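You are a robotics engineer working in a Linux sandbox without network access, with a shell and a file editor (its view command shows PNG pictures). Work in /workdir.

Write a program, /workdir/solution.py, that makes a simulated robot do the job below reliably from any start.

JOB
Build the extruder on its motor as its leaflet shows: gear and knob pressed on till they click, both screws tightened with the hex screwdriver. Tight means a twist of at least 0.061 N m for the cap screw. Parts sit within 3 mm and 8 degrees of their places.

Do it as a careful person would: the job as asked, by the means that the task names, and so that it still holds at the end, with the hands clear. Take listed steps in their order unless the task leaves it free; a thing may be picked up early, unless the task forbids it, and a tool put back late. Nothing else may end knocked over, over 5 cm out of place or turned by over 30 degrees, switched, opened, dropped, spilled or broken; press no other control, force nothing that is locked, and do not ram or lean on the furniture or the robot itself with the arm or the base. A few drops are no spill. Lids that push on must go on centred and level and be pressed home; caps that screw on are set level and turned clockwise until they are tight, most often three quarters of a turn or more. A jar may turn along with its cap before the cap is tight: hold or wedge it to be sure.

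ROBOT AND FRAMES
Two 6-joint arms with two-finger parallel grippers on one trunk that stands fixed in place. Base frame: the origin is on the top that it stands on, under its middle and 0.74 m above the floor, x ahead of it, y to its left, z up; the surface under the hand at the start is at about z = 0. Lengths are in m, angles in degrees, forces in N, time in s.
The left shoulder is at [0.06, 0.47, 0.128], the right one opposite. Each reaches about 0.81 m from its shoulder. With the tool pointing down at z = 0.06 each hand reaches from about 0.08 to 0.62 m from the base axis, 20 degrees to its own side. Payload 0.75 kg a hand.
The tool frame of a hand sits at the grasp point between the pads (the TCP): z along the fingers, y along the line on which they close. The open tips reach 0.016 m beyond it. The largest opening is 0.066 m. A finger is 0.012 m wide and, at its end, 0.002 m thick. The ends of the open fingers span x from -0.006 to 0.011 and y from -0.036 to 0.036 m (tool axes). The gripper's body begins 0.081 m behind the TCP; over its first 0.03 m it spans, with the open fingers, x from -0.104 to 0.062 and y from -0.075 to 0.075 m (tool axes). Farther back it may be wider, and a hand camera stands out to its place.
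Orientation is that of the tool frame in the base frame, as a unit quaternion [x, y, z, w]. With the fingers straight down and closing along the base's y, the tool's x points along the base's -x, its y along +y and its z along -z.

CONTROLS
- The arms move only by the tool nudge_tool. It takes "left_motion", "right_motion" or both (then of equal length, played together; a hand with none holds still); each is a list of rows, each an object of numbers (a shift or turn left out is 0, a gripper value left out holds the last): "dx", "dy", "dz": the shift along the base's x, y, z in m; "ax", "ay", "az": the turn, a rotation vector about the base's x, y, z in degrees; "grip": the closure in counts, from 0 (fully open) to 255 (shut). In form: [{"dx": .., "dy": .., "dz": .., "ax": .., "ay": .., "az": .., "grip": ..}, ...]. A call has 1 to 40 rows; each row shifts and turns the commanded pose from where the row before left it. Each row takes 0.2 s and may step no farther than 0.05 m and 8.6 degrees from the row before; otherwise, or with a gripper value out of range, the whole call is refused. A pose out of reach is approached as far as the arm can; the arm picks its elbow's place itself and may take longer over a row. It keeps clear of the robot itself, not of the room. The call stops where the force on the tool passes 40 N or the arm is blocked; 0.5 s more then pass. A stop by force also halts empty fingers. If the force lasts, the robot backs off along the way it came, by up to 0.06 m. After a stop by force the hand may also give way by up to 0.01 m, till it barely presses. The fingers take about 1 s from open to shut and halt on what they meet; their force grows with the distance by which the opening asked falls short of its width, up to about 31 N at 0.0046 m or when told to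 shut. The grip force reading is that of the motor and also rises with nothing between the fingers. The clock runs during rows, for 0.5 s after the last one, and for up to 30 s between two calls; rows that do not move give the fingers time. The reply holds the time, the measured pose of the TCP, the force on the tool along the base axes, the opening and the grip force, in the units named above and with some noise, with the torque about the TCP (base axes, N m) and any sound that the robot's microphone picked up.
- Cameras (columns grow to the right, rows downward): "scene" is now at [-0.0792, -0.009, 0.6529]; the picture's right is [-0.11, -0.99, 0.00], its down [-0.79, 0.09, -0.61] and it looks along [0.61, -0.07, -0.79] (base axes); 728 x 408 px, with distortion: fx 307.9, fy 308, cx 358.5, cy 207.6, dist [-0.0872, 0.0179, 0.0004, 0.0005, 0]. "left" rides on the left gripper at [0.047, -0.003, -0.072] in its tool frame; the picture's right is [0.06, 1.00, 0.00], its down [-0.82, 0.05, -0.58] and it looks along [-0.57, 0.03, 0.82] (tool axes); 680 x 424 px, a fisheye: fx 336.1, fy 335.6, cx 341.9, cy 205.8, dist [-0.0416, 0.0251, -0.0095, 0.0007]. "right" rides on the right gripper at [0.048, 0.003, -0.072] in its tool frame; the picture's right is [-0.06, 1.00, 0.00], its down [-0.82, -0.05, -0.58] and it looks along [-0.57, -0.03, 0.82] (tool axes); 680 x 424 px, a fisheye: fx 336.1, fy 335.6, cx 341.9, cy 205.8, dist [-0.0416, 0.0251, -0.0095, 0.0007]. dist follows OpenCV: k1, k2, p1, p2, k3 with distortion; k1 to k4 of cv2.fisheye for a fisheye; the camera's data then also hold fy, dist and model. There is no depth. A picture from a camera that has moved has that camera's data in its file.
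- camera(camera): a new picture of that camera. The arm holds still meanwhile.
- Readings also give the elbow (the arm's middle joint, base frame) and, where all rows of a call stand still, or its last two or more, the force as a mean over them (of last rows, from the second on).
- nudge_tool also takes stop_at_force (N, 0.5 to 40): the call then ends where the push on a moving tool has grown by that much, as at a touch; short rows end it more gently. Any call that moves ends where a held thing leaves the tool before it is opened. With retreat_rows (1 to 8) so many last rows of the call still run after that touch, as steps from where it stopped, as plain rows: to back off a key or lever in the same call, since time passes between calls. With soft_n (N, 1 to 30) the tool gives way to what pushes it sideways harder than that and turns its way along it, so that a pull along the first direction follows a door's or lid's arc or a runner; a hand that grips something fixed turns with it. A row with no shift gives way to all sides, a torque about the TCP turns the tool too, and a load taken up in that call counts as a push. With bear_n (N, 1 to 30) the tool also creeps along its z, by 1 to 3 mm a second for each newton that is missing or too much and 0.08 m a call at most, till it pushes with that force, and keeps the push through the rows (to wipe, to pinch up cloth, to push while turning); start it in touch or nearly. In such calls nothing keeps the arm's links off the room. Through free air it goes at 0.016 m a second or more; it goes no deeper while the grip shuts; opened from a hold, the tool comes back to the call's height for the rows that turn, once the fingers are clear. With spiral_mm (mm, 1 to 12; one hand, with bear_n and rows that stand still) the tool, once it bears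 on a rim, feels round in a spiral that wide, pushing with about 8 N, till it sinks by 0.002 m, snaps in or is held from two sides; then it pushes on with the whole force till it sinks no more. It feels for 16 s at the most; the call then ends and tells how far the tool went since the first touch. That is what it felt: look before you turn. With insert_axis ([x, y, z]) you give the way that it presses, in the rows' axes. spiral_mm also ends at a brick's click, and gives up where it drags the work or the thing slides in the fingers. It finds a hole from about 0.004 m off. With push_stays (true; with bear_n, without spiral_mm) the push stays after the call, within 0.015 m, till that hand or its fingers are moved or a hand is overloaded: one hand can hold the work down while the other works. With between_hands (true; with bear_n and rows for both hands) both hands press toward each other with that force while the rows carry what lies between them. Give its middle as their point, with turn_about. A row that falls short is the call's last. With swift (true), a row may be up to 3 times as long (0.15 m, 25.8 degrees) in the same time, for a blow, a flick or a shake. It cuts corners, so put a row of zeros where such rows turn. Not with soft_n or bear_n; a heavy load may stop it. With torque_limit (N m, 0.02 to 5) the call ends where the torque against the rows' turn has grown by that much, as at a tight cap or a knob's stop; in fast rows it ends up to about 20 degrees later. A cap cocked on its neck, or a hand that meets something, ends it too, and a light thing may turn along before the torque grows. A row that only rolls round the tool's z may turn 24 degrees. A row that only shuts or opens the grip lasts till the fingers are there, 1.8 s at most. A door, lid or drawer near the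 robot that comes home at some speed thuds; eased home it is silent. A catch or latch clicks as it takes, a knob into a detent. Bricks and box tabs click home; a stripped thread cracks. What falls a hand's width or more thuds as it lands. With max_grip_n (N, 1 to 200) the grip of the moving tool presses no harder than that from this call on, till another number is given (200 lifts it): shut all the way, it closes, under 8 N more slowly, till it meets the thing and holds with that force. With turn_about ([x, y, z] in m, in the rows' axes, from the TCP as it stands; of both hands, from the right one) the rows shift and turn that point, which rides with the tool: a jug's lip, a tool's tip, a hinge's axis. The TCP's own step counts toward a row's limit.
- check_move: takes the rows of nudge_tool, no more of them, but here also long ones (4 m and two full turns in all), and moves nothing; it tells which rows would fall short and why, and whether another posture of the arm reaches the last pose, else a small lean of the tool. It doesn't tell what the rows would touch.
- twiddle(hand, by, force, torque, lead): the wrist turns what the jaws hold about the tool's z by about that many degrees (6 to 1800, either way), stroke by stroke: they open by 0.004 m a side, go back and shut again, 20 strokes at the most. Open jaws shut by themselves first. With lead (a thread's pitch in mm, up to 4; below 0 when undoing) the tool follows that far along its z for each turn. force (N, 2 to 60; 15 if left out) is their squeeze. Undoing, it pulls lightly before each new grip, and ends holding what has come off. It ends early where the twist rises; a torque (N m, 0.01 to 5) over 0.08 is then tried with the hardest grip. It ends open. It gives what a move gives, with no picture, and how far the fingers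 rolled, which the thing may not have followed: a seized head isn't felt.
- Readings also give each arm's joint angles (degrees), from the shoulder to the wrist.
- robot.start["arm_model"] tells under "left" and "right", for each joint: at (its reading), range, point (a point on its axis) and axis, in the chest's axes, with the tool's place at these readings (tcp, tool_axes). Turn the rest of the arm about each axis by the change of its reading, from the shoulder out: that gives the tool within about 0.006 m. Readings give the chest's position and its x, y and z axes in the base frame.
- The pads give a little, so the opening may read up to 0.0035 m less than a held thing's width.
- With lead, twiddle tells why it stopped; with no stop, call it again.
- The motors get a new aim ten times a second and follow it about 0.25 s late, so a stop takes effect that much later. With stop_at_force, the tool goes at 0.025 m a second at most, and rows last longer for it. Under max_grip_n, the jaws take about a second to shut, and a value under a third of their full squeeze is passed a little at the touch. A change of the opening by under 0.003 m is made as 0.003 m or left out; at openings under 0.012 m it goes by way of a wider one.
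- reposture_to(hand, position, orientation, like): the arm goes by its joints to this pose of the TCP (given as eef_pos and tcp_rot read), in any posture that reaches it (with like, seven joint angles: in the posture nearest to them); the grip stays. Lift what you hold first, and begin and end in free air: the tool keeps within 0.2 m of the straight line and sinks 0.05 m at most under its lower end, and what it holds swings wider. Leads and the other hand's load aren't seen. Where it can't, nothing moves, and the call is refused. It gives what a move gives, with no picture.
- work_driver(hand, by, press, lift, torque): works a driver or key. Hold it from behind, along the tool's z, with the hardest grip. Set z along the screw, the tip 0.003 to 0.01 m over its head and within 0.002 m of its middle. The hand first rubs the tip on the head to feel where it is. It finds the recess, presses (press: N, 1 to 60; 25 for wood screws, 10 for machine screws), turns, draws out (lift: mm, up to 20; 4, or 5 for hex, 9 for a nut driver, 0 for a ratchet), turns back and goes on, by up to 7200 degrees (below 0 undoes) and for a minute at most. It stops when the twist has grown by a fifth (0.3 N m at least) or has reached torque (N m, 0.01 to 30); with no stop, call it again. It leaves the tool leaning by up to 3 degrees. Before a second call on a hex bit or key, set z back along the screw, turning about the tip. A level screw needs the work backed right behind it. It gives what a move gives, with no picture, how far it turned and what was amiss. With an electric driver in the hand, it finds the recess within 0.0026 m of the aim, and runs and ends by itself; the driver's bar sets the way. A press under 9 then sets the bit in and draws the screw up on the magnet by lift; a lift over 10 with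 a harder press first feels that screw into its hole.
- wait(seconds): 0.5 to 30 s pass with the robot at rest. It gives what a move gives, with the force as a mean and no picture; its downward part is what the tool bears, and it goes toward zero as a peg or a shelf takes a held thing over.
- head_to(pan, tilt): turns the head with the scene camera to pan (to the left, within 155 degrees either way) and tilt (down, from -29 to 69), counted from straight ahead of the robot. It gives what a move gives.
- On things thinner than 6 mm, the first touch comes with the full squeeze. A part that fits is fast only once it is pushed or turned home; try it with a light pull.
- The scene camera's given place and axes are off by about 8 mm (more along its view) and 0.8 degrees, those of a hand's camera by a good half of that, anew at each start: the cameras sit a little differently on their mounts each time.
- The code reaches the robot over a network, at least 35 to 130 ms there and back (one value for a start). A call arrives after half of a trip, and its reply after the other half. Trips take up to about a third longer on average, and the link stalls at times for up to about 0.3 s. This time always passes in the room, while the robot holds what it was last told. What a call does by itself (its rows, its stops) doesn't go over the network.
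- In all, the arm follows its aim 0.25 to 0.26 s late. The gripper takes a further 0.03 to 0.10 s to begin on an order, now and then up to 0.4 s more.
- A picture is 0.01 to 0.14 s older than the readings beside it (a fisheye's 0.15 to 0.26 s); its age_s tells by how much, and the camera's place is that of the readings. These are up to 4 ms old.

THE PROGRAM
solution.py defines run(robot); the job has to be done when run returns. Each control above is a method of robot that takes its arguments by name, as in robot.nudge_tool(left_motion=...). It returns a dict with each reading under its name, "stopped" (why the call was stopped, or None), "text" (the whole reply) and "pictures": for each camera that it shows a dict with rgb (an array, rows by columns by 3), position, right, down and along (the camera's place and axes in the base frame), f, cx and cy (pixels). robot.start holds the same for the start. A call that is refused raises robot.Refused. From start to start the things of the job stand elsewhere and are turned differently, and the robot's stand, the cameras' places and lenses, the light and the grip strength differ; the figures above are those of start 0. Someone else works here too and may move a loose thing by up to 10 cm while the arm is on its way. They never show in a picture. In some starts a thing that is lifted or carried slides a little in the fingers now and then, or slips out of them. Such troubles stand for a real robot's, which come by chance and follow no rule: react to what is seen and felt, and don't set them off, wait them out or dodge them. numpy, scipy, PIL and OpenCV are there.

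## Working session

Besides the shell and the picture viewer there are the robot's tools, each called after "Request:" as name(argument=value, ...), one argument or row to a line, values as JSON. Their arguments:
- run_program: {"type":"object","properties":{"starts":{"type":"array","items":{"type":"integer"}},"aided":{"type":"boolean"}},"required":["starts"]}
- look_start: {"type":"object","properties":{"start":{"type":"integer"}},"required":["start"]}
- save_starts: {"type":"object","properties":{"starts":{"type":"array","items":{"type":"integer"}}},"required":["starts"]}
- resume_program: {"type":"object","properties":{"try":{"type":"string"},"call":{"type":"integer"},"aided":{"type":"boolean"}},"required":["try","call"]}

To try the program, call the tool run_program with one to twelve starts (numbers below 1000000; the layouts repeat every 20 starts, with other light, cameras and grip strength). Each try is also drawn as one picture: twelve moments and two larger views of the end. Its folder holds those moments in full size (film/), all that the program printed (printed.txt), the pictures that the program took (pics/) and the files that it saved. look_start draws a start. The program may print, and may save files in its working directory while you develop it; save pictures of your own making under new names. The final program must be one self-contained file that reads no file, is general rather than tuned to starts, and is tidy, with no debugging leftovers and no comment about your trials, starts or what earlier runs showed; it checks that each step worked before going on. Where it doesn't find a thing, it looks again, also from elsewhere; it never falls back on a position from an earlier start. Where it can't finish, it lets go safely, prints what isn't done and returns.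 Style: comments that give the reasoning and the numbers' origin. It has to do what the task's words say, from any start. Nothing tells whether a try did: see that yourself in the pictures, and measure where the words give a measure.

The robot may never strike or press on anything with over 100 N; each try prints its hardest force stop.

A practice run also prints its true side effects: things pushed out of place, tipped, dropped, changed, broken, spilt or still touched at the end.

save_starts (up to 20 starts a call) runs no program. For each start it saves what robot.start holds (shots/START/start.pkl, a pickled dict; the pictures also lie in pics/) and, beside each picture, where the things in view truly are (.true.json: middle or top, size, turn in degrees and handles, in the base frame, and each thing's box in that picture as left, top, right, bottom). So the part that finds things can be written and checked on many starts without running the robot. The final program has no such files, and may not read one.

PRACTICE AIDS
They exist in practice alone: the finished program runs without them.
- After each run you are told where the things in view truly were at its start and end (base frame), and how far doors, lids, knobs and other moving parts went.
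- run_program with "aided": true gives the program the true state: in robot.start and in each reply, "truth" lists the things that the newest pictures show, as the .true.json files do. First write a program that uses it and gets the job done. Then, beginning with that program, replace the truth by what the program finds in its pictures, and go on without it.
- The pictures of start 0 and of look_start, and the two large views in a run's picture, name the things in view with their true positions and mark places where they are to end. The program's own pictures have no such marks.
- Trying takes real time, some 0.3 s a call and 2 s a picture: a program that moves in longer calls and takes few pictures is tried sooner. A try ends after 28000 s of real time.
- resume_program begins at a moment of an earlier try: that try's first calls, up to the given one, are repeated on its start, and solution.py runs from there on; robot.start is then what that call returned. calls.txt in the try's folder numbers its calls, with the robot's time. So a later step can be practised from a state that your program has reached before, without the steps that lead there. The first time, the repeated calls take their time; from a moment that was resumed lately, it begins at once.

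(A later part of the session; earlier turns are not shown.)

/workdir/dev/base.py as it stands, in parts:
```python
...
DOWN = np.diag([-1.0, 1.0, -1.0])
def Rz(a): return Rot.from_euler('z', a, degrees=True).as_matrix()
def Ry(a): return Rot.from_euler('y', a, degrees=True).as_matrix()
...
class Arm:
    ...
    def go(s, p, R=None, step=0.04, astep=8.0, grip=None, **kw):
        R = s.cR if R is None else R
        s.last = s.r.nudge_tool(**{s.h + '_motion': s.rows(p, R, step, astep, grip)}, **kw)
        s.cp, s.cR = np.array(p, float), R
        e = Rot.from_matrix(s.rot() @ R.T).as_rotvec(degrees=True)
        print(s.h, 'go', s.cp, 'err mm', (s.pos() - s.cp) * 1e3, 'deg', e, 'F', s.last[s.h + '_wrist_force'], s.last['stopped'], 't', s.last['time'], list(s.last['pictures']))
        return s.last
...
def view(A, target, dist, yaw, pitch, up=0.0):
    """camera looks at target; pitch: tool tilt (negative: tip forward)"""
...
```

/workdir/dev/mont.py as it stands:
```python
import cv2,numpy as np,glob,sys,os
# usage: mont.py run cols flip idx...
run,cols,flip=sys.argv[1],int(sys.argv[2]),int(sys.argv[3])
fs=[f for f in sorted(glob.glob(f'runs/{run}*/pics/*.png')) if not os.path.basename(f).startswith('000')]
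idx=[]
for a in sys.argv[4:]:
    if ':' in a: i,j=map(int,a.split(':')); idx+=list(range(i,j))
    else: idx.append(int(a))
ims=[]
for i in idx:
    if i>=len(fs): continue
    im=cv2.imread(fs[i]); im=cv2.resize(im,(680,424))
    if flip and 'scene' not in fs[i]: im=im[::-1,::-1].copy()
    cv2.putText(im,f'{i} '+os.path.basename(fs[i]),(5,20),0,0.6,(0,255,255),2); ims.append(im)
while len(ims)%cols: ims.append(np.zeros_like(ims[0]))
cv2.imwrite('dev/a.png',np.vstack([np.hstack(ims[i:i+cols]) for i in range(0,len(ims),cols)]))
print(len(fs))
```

View /workdir/dev/b.png

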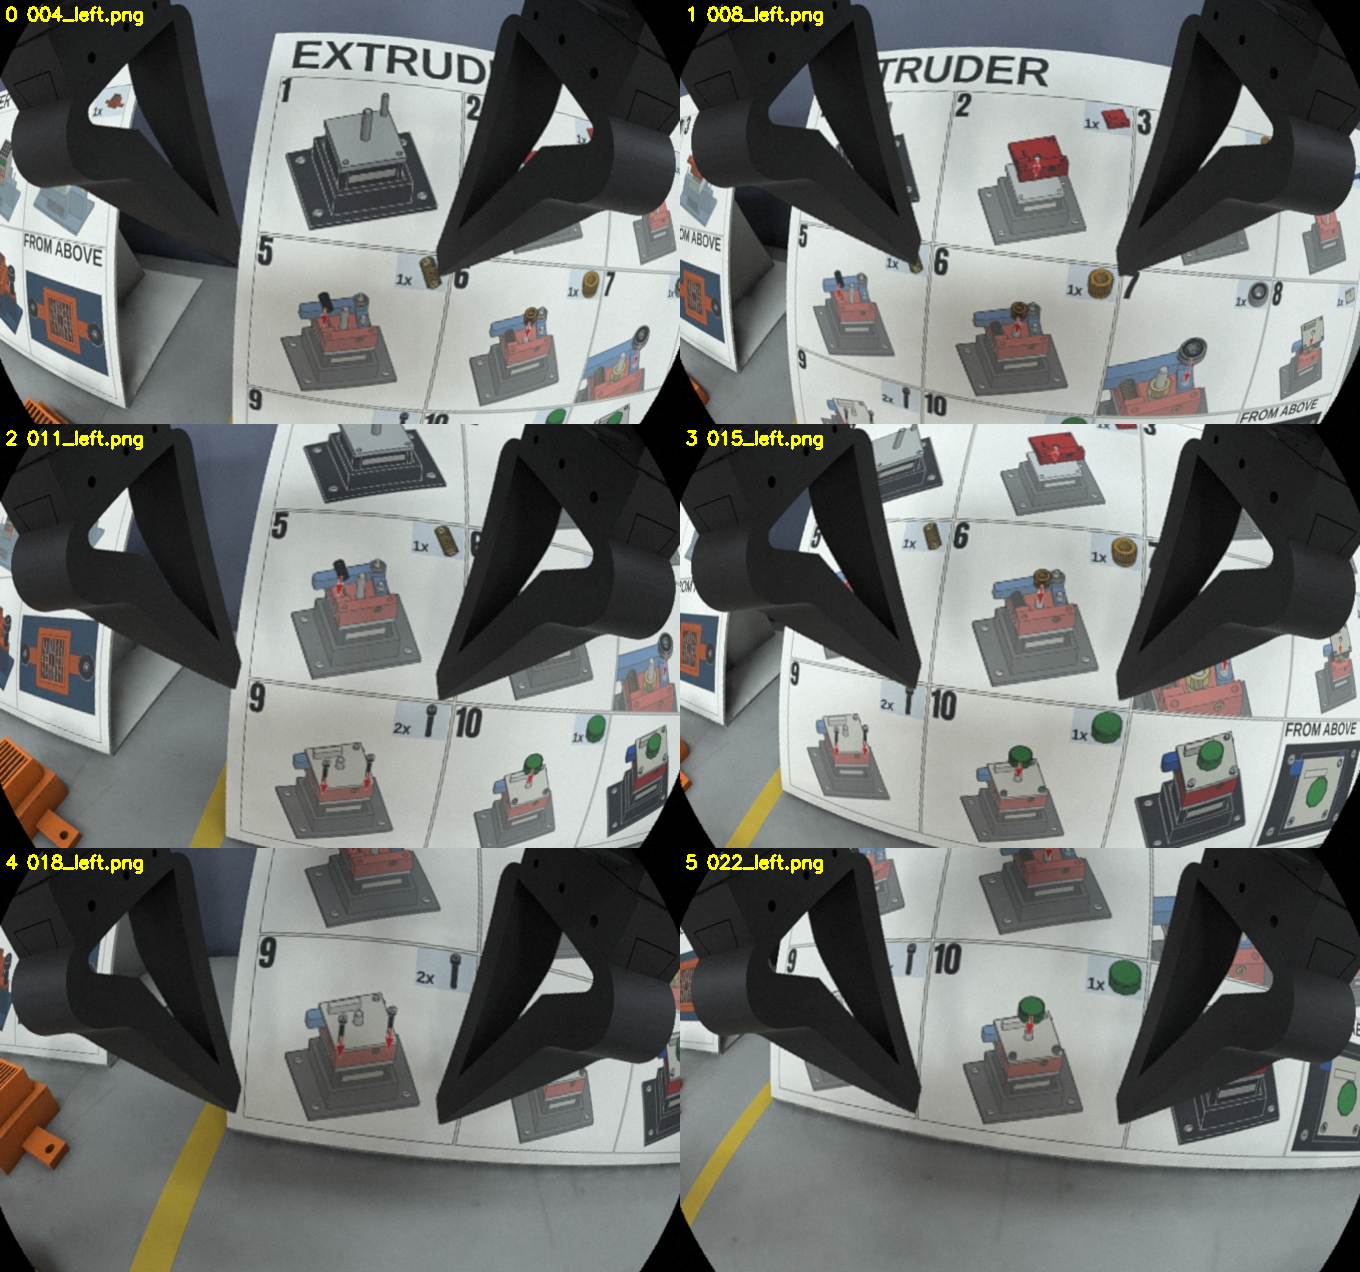

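View /workdir/dev/c.png

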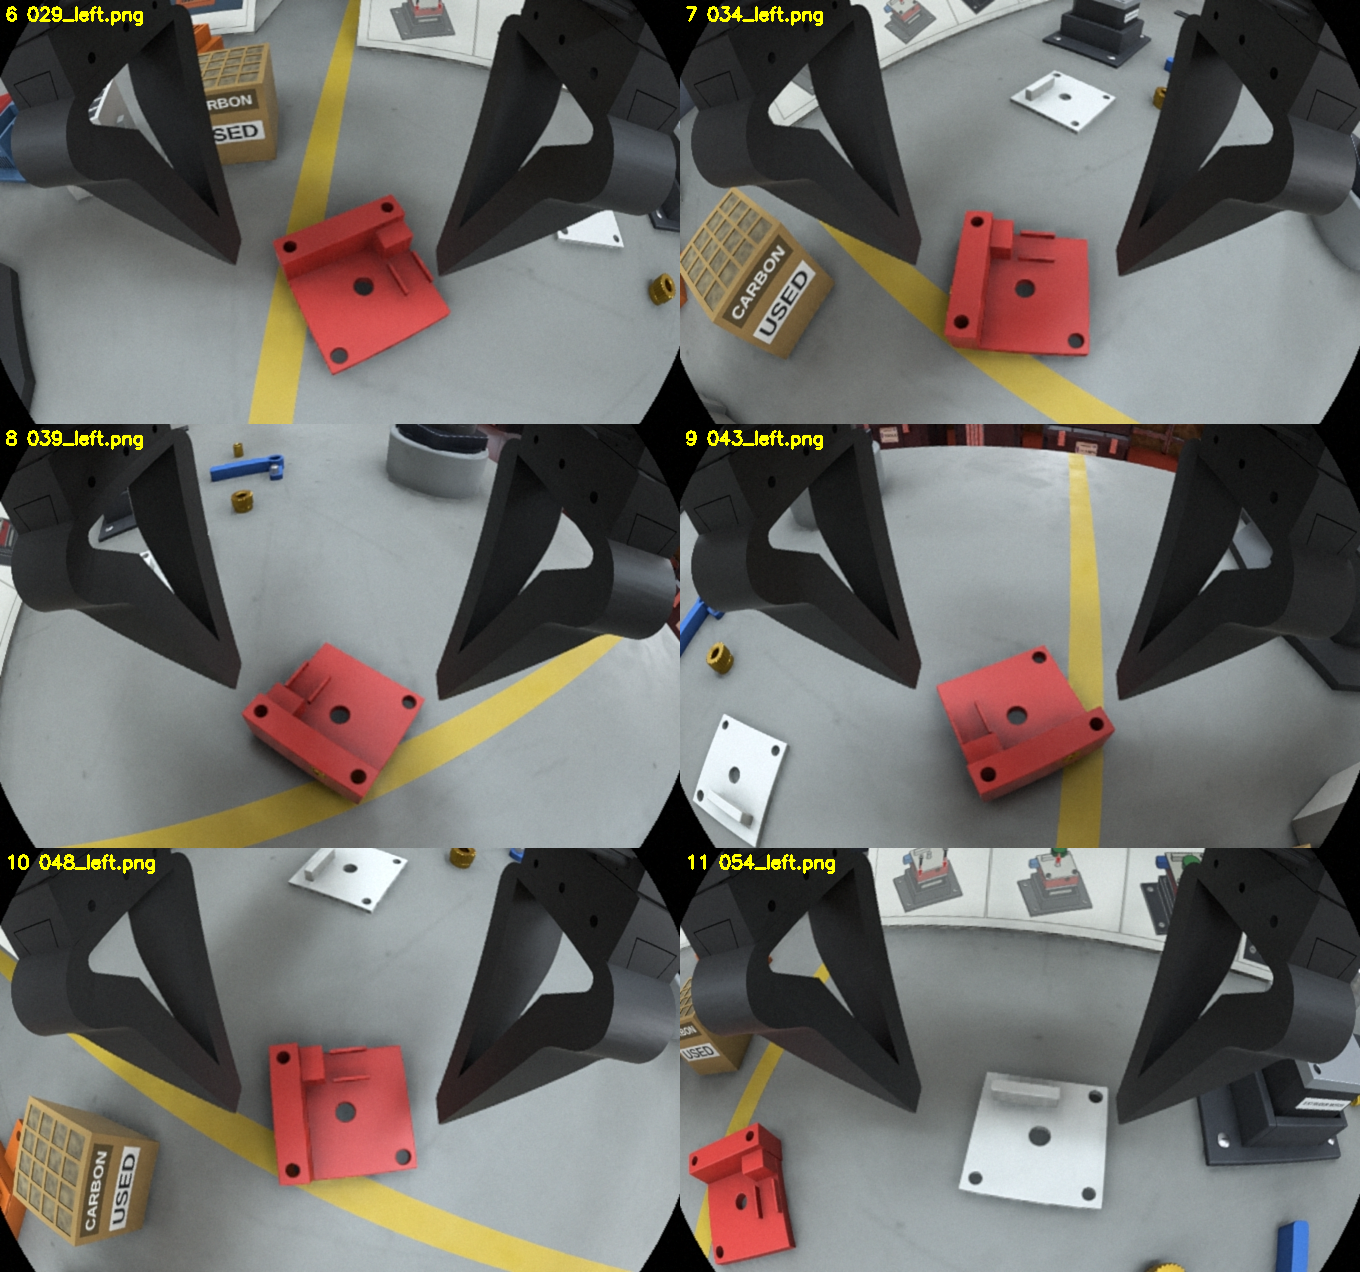

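View /workdir/dev/a.png

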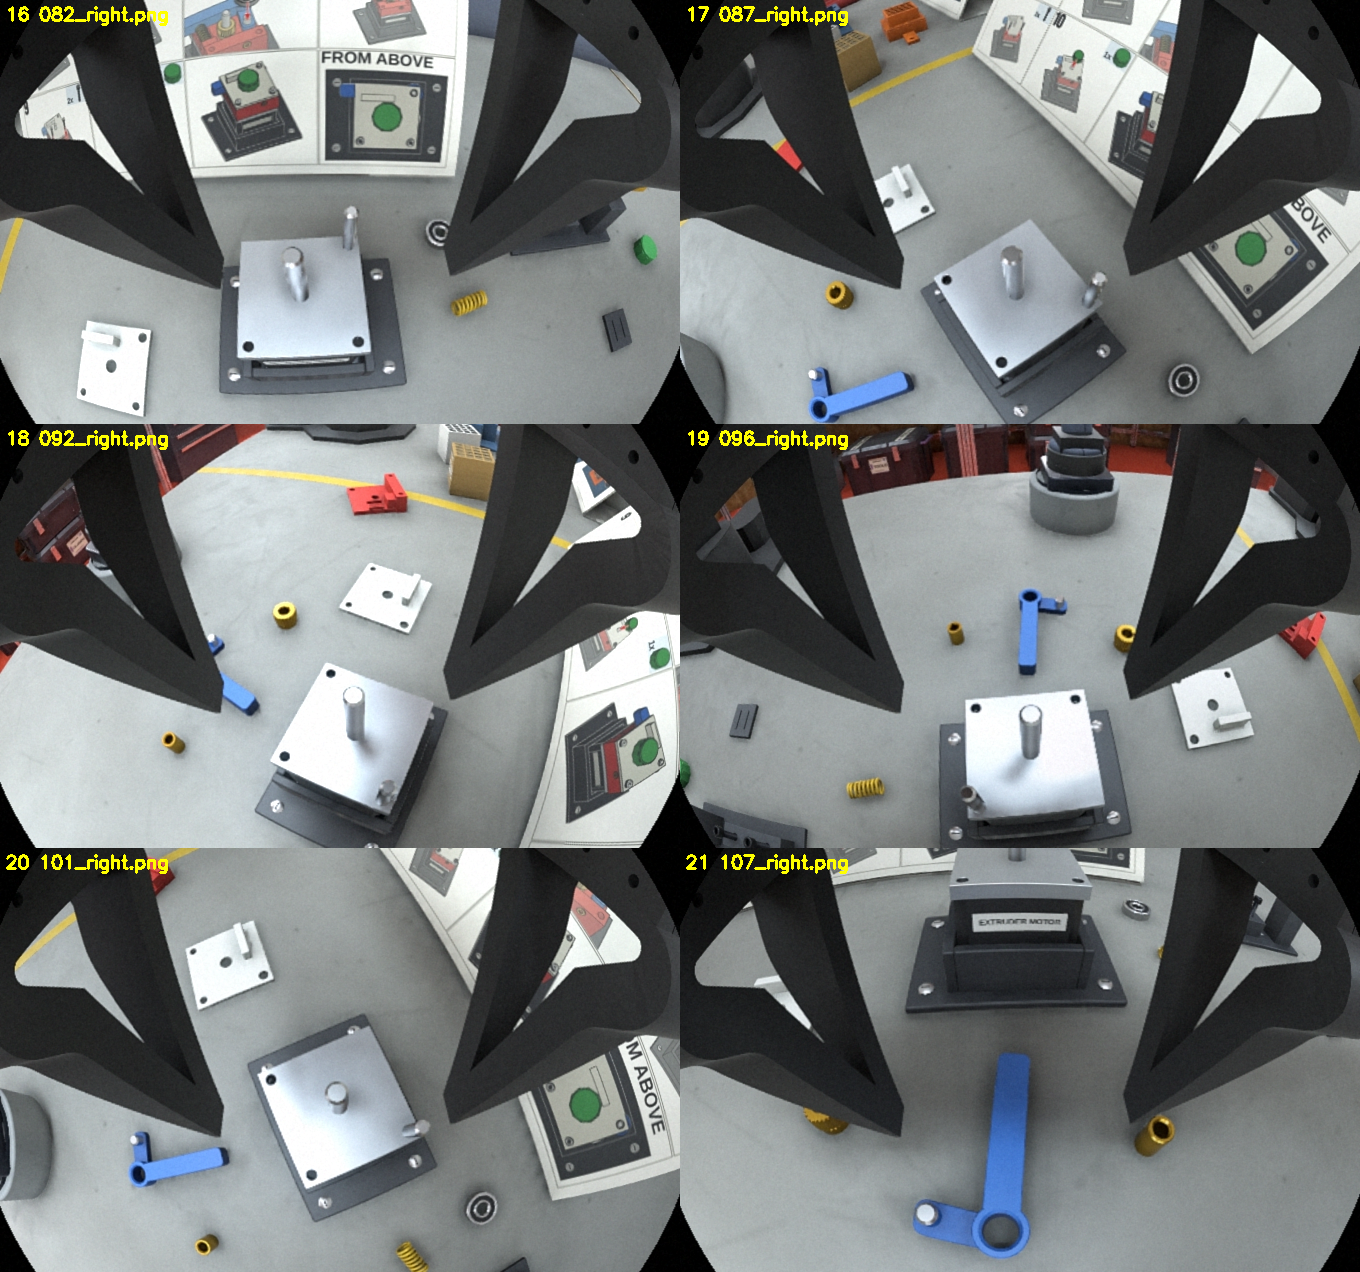

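```bash
cd /workdir; cat dev/base.py > solution.py; cat >> solution.py <<'E'
def run(robot):
    L, R = Arm(robot, 'left'), Arm(robot, 'right')
    L.go([0.2, 0.3, 0.3], DOWN)
    R.go([0.2, -0.15, 0.25], DOWN)
    def up(z): R.go(R.cp * [1, 1, 0] + [0, 0, z])
    for t, yaws in (([0.194, 0.001, 0.007], (0, 90)), ([0.176, -0.125, 0.008], (0, 90)), ([0.293, -0.184, 0.005], (30, 110))):
        for yaw in yaws:
            up(0.16)
            R.go([t[0], t[1], 0.16], Rz(yaw) @ DOWN)
            view(R, t, 0.115, yaw, 0 if yaw < 50 else 15, up=8)
    up(0.2)
    t = [0.347, -0.175, 0.004]
    R.go([0.33, -0.17, 0.2], Rz(0) @ DOWN)
    view(R, t, 0.125, 0, 0, up=8)
    up(0.22)
    t = [0.307, -0.401, 0.007]
    R.go([0.29, -0.41, 0.22], Rz(0) @ DOWN)
    view(R, t, 0.12, 0, -10, up=8)
    up(0.22)
    for yaw, pitch in ((0, -15), (-90, 0)):
        t = [0.345, -0.255, 0.03]
        R.go([0.3, -0.23, 0.22], Rz(yaw) @ DOWN)
        view(R, t, 0.14, yaw, pitch, up=12)
        up(0.22)
    R.go([0.22, -0.3, 0.22], DOWN)
    view(R, [0.343, -0.31, 0.06], 0.2, 0, -40, up=15)
    up(0.22)
    view(R, [0.343, -0.33, 0.14], 0.15, 0, 0, up=12)
    R.go([0.245, -0.32, 0.22], DOWN)
    view(R, [0.245, -0.32, 0.003], 0.115, 0, 0, up=8)
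    up(0.2)
    R.go([0.17, -0.08, 0.2], DOWN)
    view(R, [0.285, -0.08, 0.06], 0.17, 0, -48, up=12)
    up(0.2)
    R.go([0.2, -0.2, 0.2], DOWN)
    # fingers against the leaflet
    R.go([0.36, -0.13, 0.2], Ry(-20) @ DOWN)
    for g in (60, 120, 160, 200, 230, 255):
        r = robot.nudge_tool(right_motion=[{'grip': g}])
        print(g, r['right_width'], r['right_finger_force'], r['time'])
        robot.wait(seconds=0.5)
        robot.camera(camera='right')
    # left camera looks at the right gripper
    R.go([0.2, -0.08, 0.25], DOWN)
    L.go([0.2, 0.1, 0.27], Rz(-90) @ Ry(-40) @ DOWN)
    robot.camera(camera='left')
    R.go([0.2, -0.08, 0.25], Rz(90) @ DOWN, grip=150)
    robot.camera(camera='left')
    robot.head_to(pan=-10, tilt=50)
    robot.camera(camera='scene')
E
```

```text
(no output)
```

Request:
run_program(
  starts=[0],
)

```text
start 0: the program ran to its end; ended at 119 s after 98 calls; force stops 0; side effects: none; picture: runs/005_start0/film.png
truly, at the start (base frame, m): extruder body middle [0.194, 0.198, 0.011], turned 122.0 degrees; pivot bush middle [0.176, -0.125, 0.008], turned -98.0 degrees; tension lever middle [0.178, -0.06, 0.007], turned 172.0 degrees; idler bearing middle [0.347, -0.175, 0.004], turned 35.0 degrees; extruder cover middle [0.258, 0.056, 0.007], turned -93.0 degrees; pressure spring middle [0.293, -0.184, 0.005], turned 12.0 degrees; cap screw middle [0.345, -0.25, 0.022], turned 90.0 degrees; cap screw middle [0.345, -0.284, 0.022], turned 90.0 degrees; drive gear middle [0.194, 0.001, 0.007], turned -158.0 degrees; feed knob middle [0.307, -0.401, 0.007], turned 174.0 degrees; hex screwdriver middle [0.343, -0.331, 0.076], turned -90.0 degrees; extruder leaflet middle [0.508, 0.002, 0.133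], turned -94.0 degrees; spent cartridge middle [0.292, 0.286, 0.028], turned -78.0 degrees; spring rest middle [0.245, -0.32, 0.003], turned -90.0 degrees; fan hood middle [0.39, 0.38, 0.02], turned -96.0 degrees; new cartridge middle [0.261, 0.383, 0.028], turned -155.0 degrees
truly, at the end (base frame, m): extruder body middle [0.194, 0.198, 0.011], turned 122.0 degrees; pivot bush middle [0.176, -0.125, 0.008], turned -98.0 degrees; tension lever middle [0.178, -0.06, 0.007], turned 172.0 degrees; idler bearing middle [0.347, -0.175, 0.004], turned 35.0 degrees; extruder cover middle [0.258, 0.056, 0.007], turned -93.0 degrees; pressure spring middle [0.293, -0.184, 0.005], turned 12.0 degrees; cap screw middle [0.345, -0.25, 0.022], turned 90.0 degrees; cap screw middle [0.345, -0.284, 0.022], turned 90.0 degrees; drive gear middle [0.194, 0.001, 0.007], turned -158.0 degrees; feed knob middle [0.307, -0.401, 0.007], turned 174.0 degrees; spent cartridge middle [0.292, 0.286, 0.028], turned -78.0 degrees; hex screwdriver middle [0.343, -0.332, 0.076], turned -90.0 degrees; spring rest middle [0.245, -0.32, 0.003], turned -90.0 degrees; extruder leaflet middle [0.508, 0.002, 0.133], turned -94.0 degrees; new cartridge middle [0.261, 0.383, 0.028], turned -155.0 degrees; fan hood middle [0.39, 0.38, 0.02], turned -96.0 degrees
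ight go [ 0.3238 -0.258   0.22  ] err mm [-1.1068  0.2    -7.7   ] deg [-0.3558  0.4089  0.0687] F [0.4, 0.5, -2.2] None t 63.6 []
right go [ 0.3  -0.23  0.22] err mm [-1.4 -1.9 -0.8] deg [-1.4586 -0.3241  0.3241] F [-2.9, -2.8, -3.2] None t 66.7 []
right go [ 0.342  -0.2483  0.0869] err mm [-2.7    -0.1024  5.5293] deg [-1.0535 -0.4052 -0.    ] F [-0.7, 0.7, 1.3] None t 68.1 []
right go [ 0.342  -0.2483  0.22  ] err mm [-1.4     0.5976 -7.8   ] deg [-2.0258  0.7293  0.1621] F [0.7, 0.6, -1.9] None t 70.7 []
right go [ 0.22 -0.3   0.22] err mm [1.1 0.4 2.4] deg [ 0.1146 -0.1146 -0.573 ] F [2.7, 2.8, 0.7] None t 73.7 []
right go [ 0.2528 -0.313   0.1357] err mm [-3.1458 -2.3     4.3014] deg [ 0.5778 -0.1327  0.0883] F [-0.6, -0.2, 2.4] None t 75.5 []
right go [ 0.2528 -0.313   0.22  ] err mm [-3.7458 -2.4    -3.6   ] deg [-0.5192 -0.1327  0.421 ] F [0.2, 0.4, -2.1] None t 77.9 []
right go [ 0.3324 -0.333   0.2061] err mm [-4.5903 -1.8    -1.3757] deg [ 0.4584 -0.3438  0.    ] F [-3.4, -1.3, -1.6] None t 79.5 []
right go [ 0.245 -0.32   0.22 ] err mm [ 1.7 -1.2 -0.1] deg [ 0.4584 -0.2292 -0.1146] F [1.1, 1.3, 0.8] None t 82.0 []
right go [ 0.2408 -0.323   0.0335] err mm [ 8.4089  3.4    16.5342] deg [ 1.9475 -2.6349 -0.2291] F [1.1, -1.1, 18.0] None t 83.6 []
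right go [ 0.2408 -0.323   0.2   ] err mm [-1.1911 -1.3    -2.1   ] deg [ 0.      0.3438 -0.1146] F [1.1, 0.1, -2.4] None t 86.4 []
right go [ 0.17 -0.08  0.2 ] err mm [-1.7 -3.4 -0.8] deg [ 0.1146 -0.3438 -0.1146] F [-0.9, -4.6, -2.5] None t 88.4 []
right go [ 0.2099 -0.083   0.1028] err mm [-0.7865 -2.1     3.4599] deg [ 0.4653 -0.1577  0.0817] F [0.1, 1.2, 2.1] None t 90.2 []
right go [ 0.2099 -0.083   0.2   ] err mm [ -1.1865  -2.7    -11.3   ] deg [-1.3152 -0.6697  0.4181] F [0.2, 0.7, -2.2] None t 92.7 []
right go [ 0.2 -0.2  0.2] err mm [ 1.7 -0.2 -1.5] deg [-0.2292 -0.8021 -0.3438] F [1.6, 3.8, 1.5] None t 94.5 []
right go [ 0.36 -0.13  0.2 ] err mm [-3.5 -3.3 -1.9] deg [-0.2256  0.5481 -0.0398] F [-2.3, -3.5, -1.6] None t 96.2 []
60 0.05 0.1 97.2
120 0.035 0.0 99.4
160 0.0252 0.0 101.7
200 0.0139 0.1 103.9
230 0.0061 0.0 106.1
255 0.0 24.2 108.3
right go [ 0.2  -0.08  0.25] err mm [-0.5 -1.2 -1.4] deg [ 0.1146 -0.573  -0.1146] F [-2.1, -5.0, -3.1] None t 111.1 []
left go [0.2  0.1  0.27] err mm [-2.7  3.8  0.4] deg [ 0.8232  1.2186 -0.4435] F [-1.6, 3.9, -1.7] None t 114.3 []
right go [ 0.2  -0.08  0.25] err mm [-1.6 -2.3 -1.5] deg [-0.4052  1.0535 -0.1621] F [-1.5, -5.7, -2.9] None t 117.5 []
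```

```bash
cd /workdir; python3 dev/mont.py 005 2 1 0:8; cp dev/a.png dev/b.png; python3 dev/mont.py 005 2 1 8:14; cp dev/a.png dev/c.png;  python3 dev/mont.py 005 2 1 15 17 18 19 20 21 22
```

```text
23
23
23
```

View /workdir/dev/b.png

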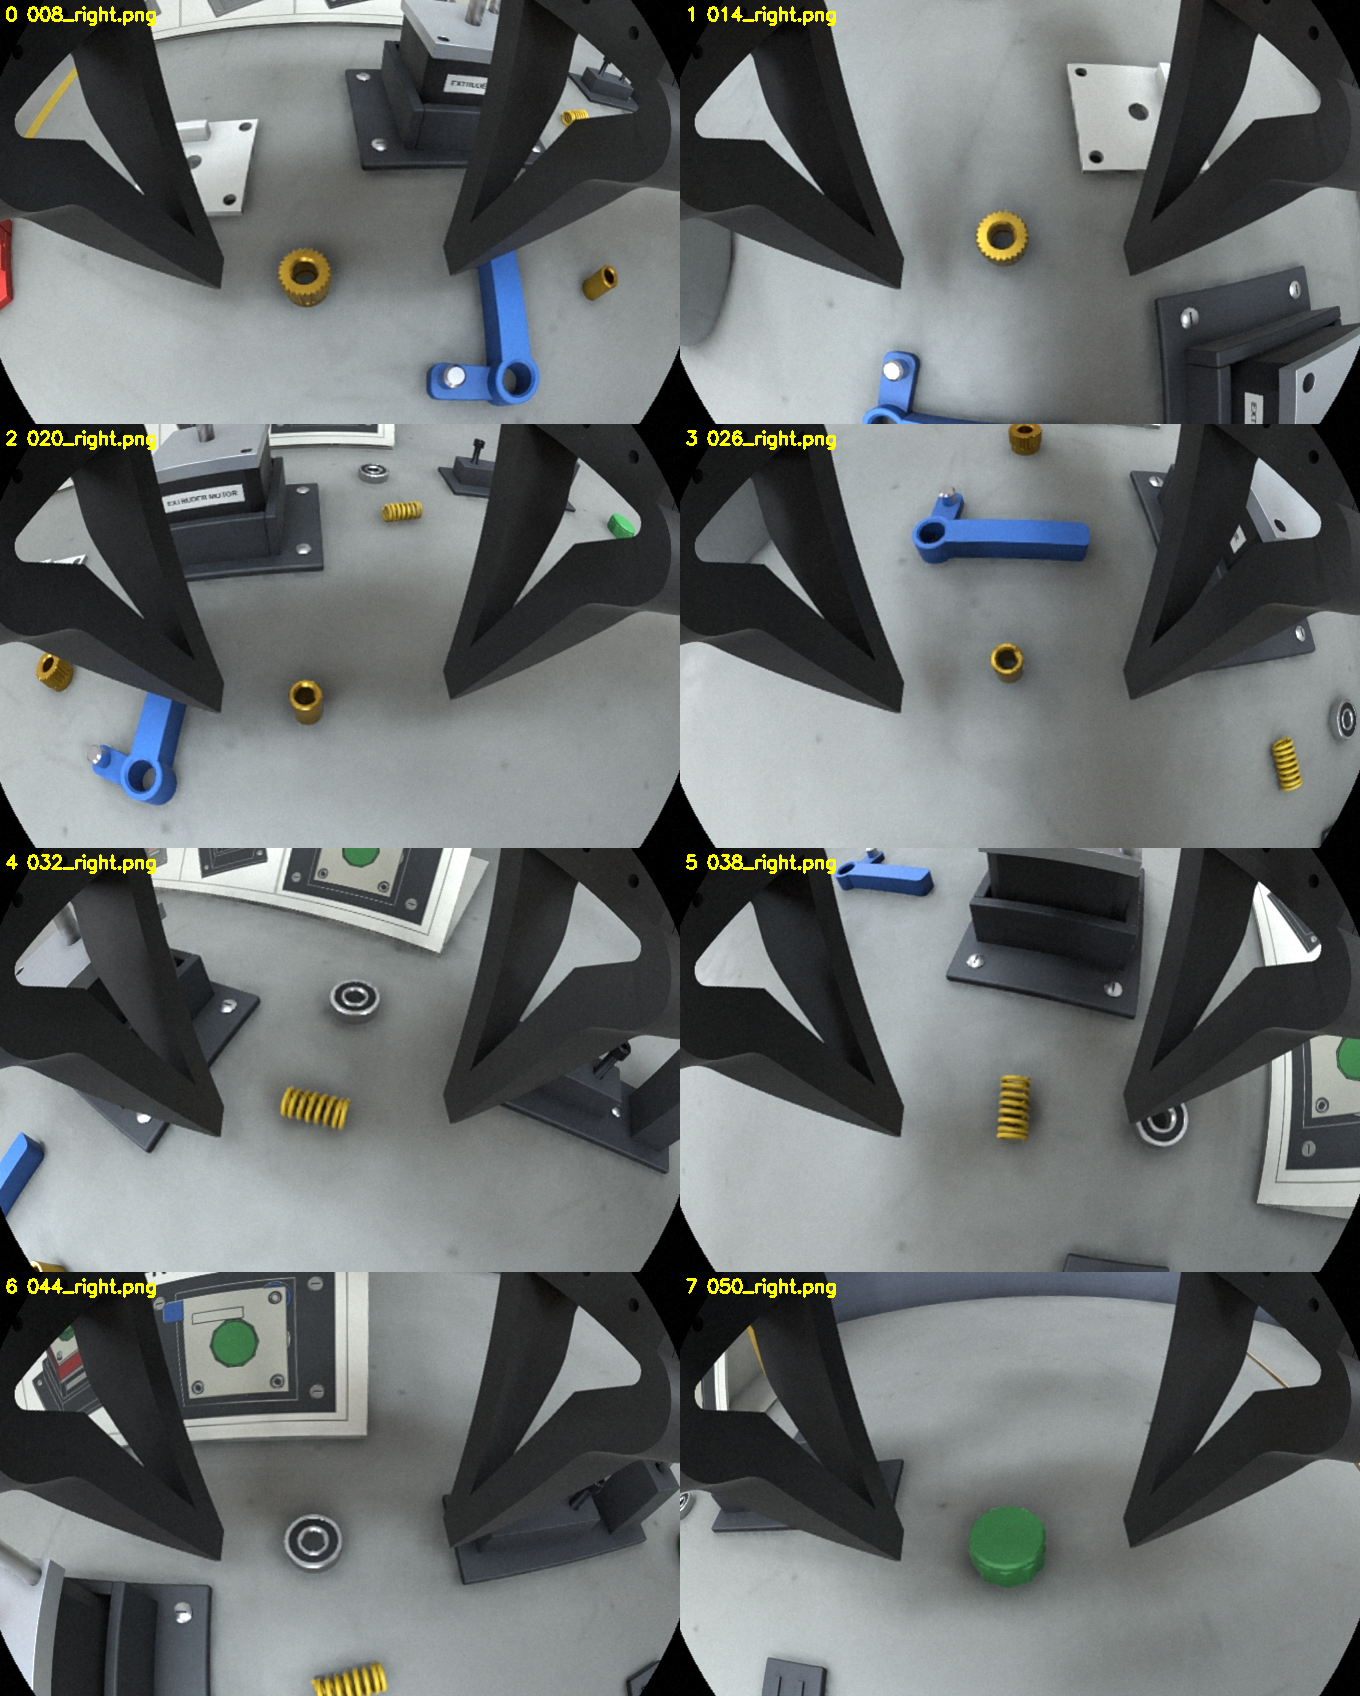

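View /workdir/dev/c.png

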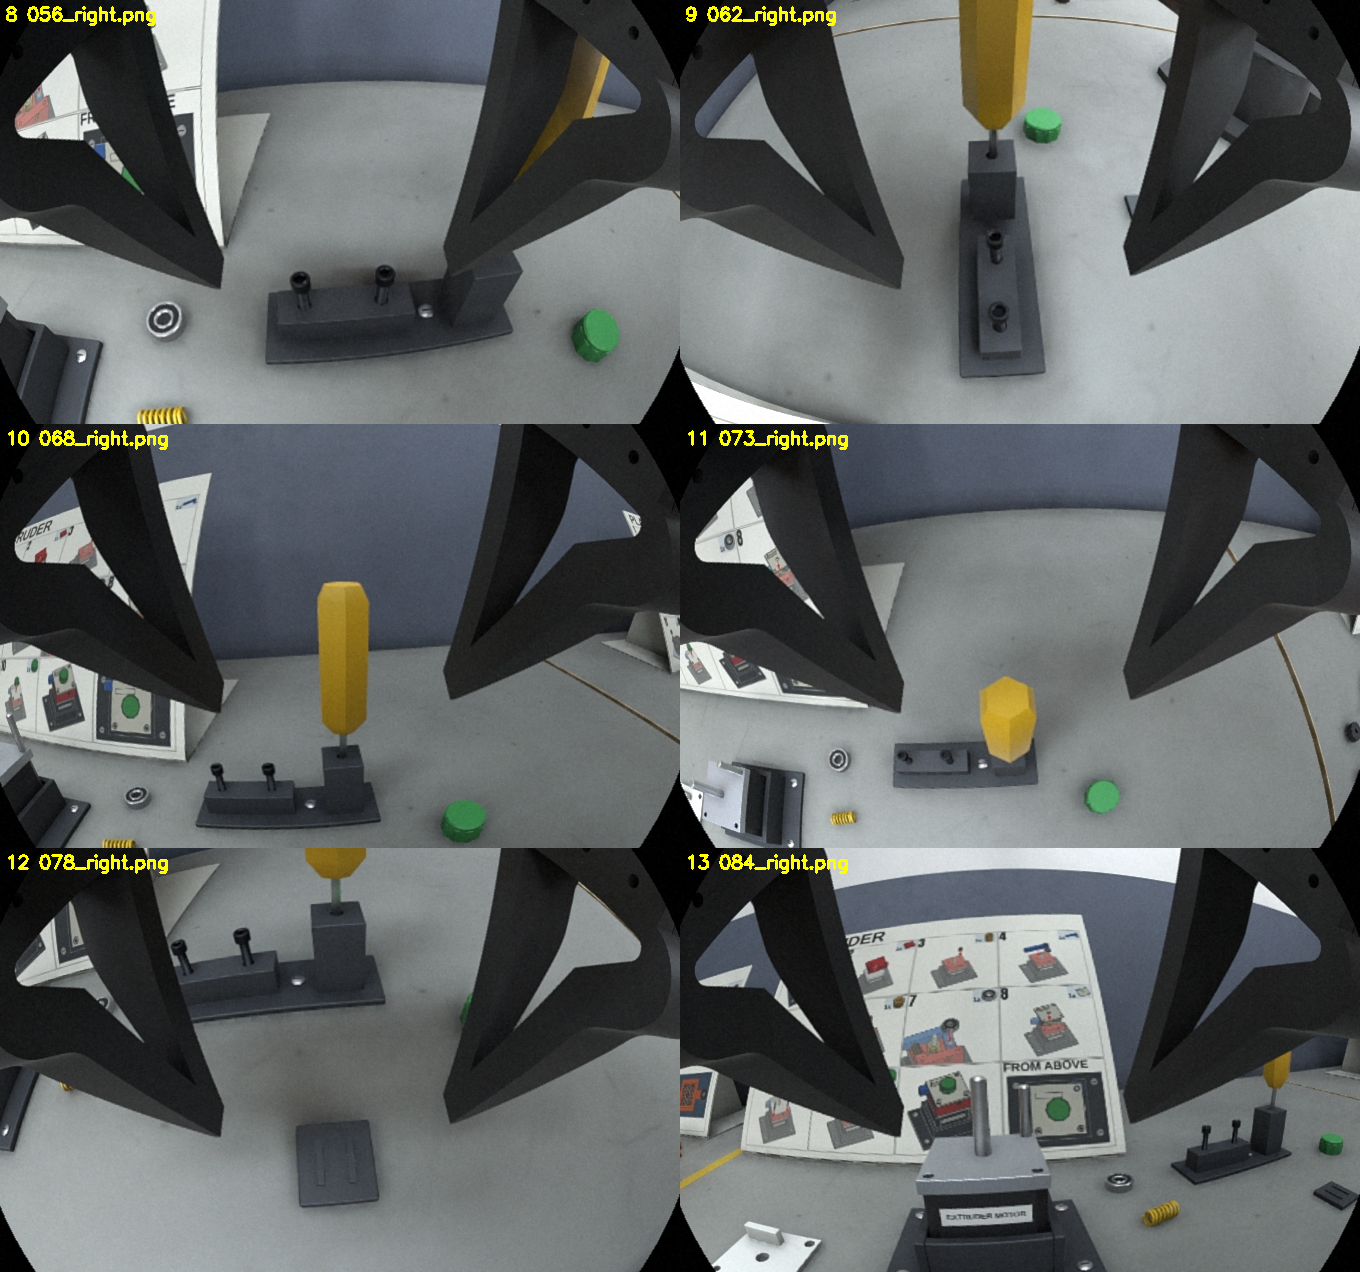

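View /workdir/dev/a.png

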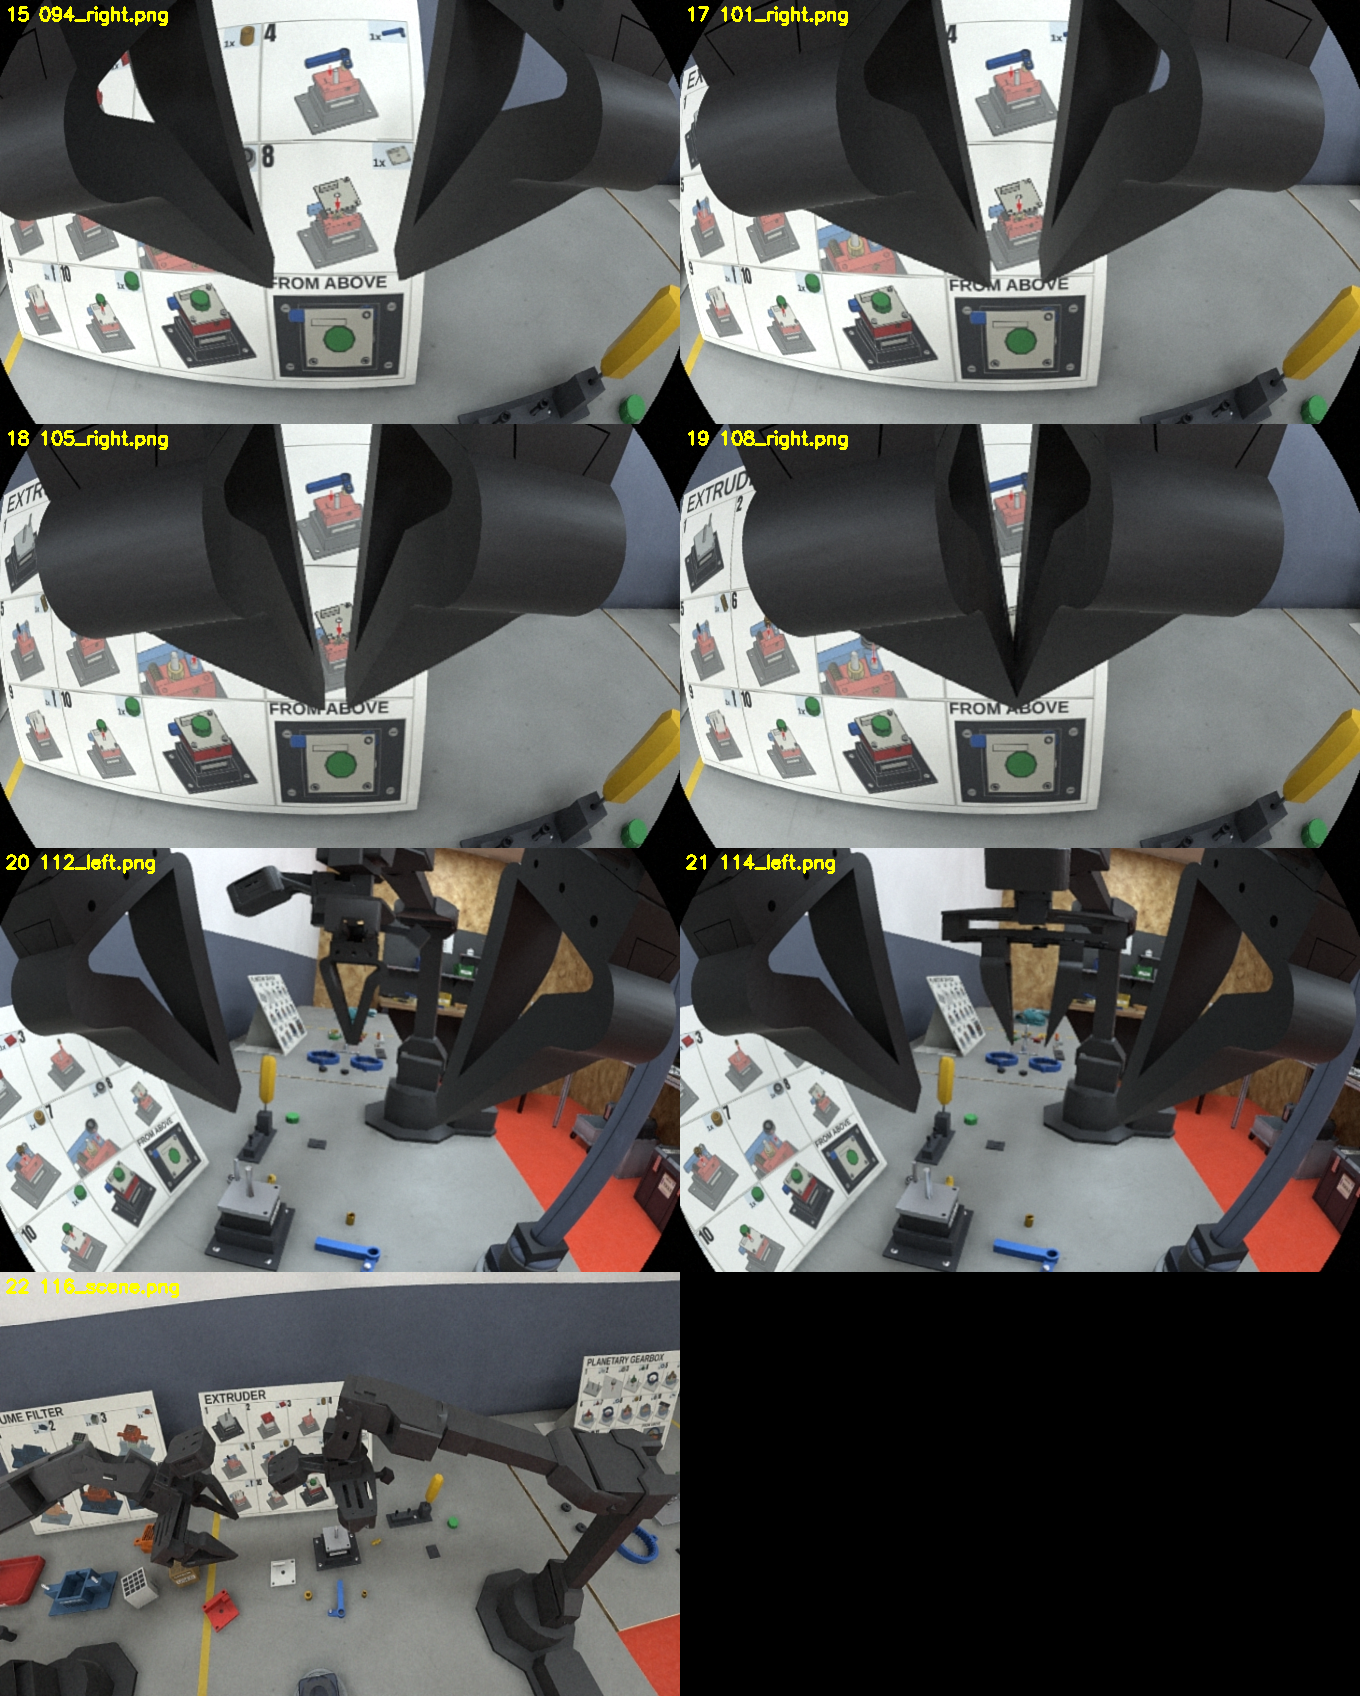

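```bash
cd /workdir; cat > dev/zoom.py <<'E'
import cv2,numpy as np,sys,glob
def crop(f,u,v,w=60,h=60,k=5,flip=True,gain=1.0):
    im=cv2.imread(f)
    if flip: im=im[::-1,::-1]
    im=cv2.copyMakeBorder(im,200,200,200,200,cv2.BORDER_CONSTANT)
    c=im[v-h+200:v+h+200,u-w+200:u+w+200]
    c=(255*(c/255.)**(1/gain)).astype(np.uint8)
    return cv2.resize(c,None,fx=k,fy=k,interpolation=cv2.INTER_CUBIC)
def grid(ims,cols,out='dev/a.png'):
    ims=list(ims)
    while len(ims)%cols: ims.append(np.zeros_like(ims[0]))
    cv2.imwrite(out,np.vstack([np.hstack(ims[i:i+cols]) for i in range(0,len(ims),cols)]))
E
python3 -c "
import sys; sys.path.insert(0,'dev')
from zoom import *
a='runs/004_start0/pics/'; b='runs/005_start0/pics/'
grid([crop(b+'008_right.png',305,277,45,45),crop(b+'014_right.png',322,238,45,45),crop(b+'020_right.png',307,277,45,45),
crop(b+'084_right.png',320,260,45,45),crop(a+'087_right.png',332,272,45,45),crop(a+'087_right.png',412,290,45,45),
crop(b+'050_right.png',327,272,45,45),crop(b+'056_right.png',300,295,45,45,gain=1.8),crop(b+'078_right.png',335,50,45,45,gain=1.8)],3)
"
```

```text
(no output)
```

View /workdir/dev/a.png

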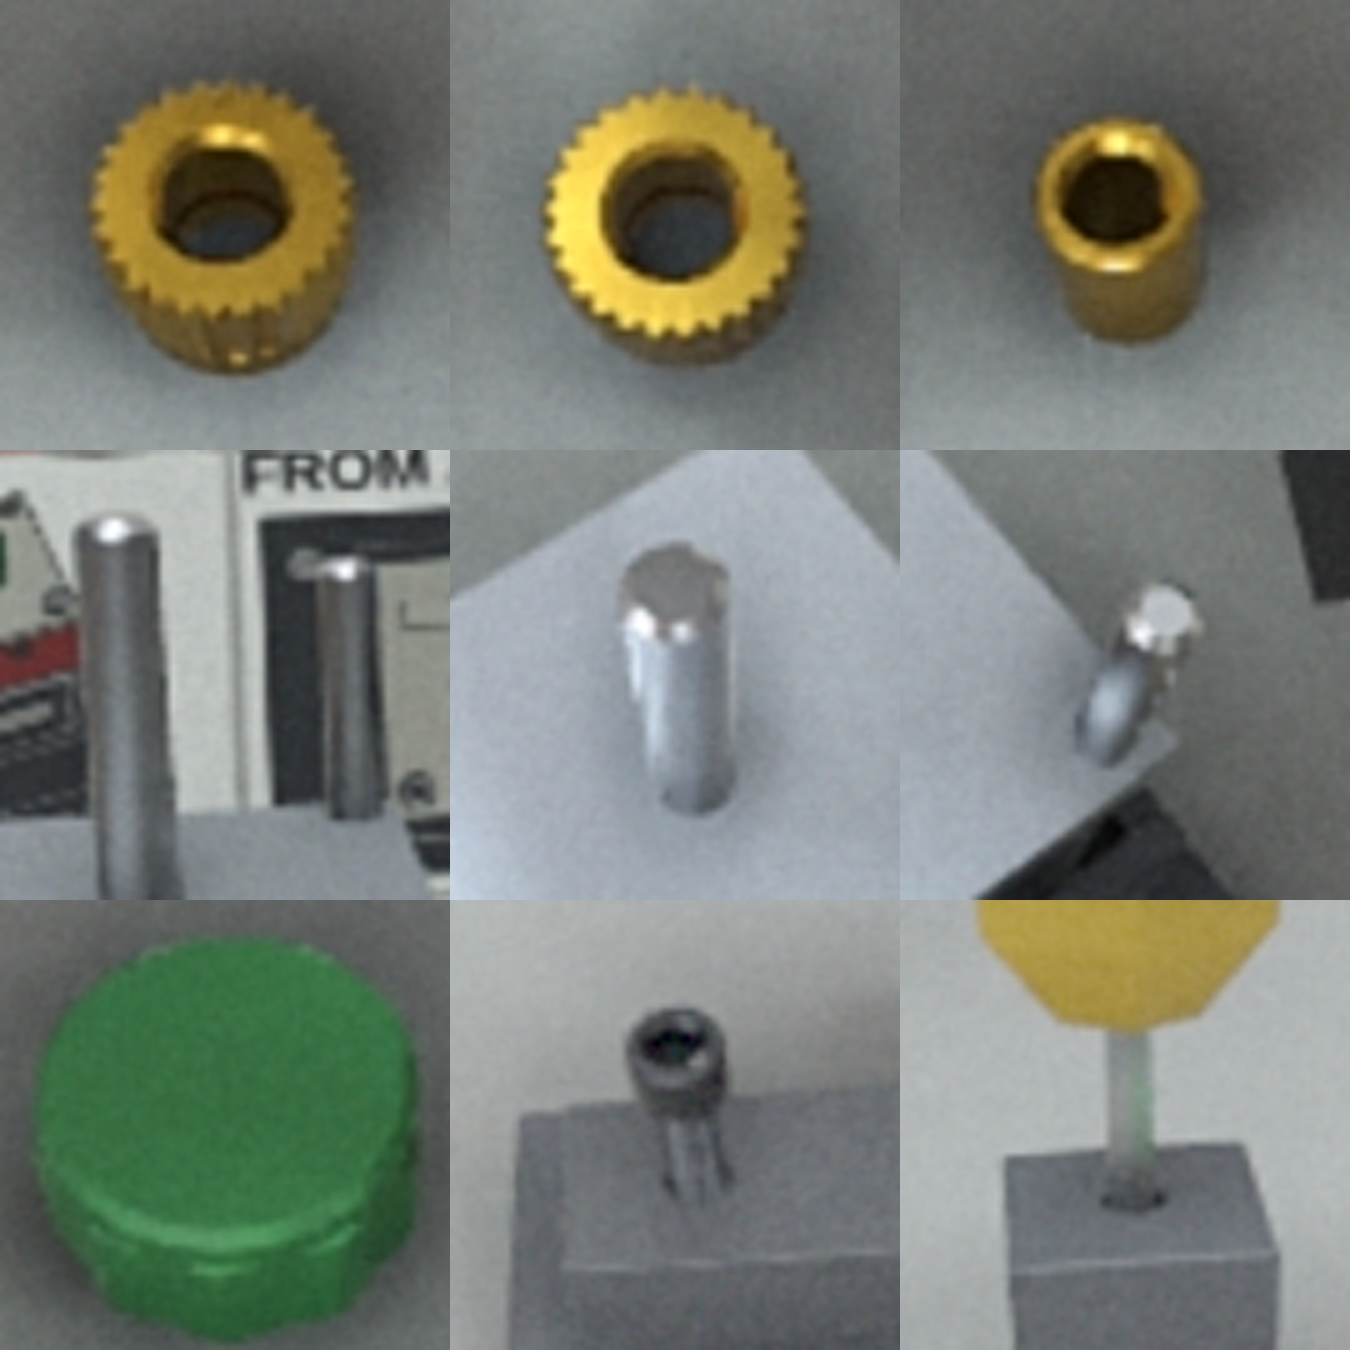

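```bash
cd /workdir; cat > dev/pick.py <<'E'
import cv2,numpy as np,sys
def panel(f,u0,v0,w,h,k=3,gain=1.5):
    im=cv2.imread(f)[::-1,::-1]
    c=im[v0:v0+h,u0:u0+w]; c=(255*(c/255.)**(1/gain)).astype(np.uint8)
    c=cv2.resize(c,None,fx=k,fy=k,interpolation=cv2.INTER_CUBIC)
    return c
E
python3 -c "
import sys; sys.path.insert(0,'dev')
from pick import *
from zoom import grid
a='runs/004_start0/pics/'; b='runs/005_start0/pics/'
grid([panel(a+'082_right.png',200,190,250,220),panel(a+'101_right.png',220,160,250,220),panel(a+'107_right.png',210,0,250,220),panel(b+'084_right.png',190,204,250,220)],2)
"
```

```text
(no output)
```

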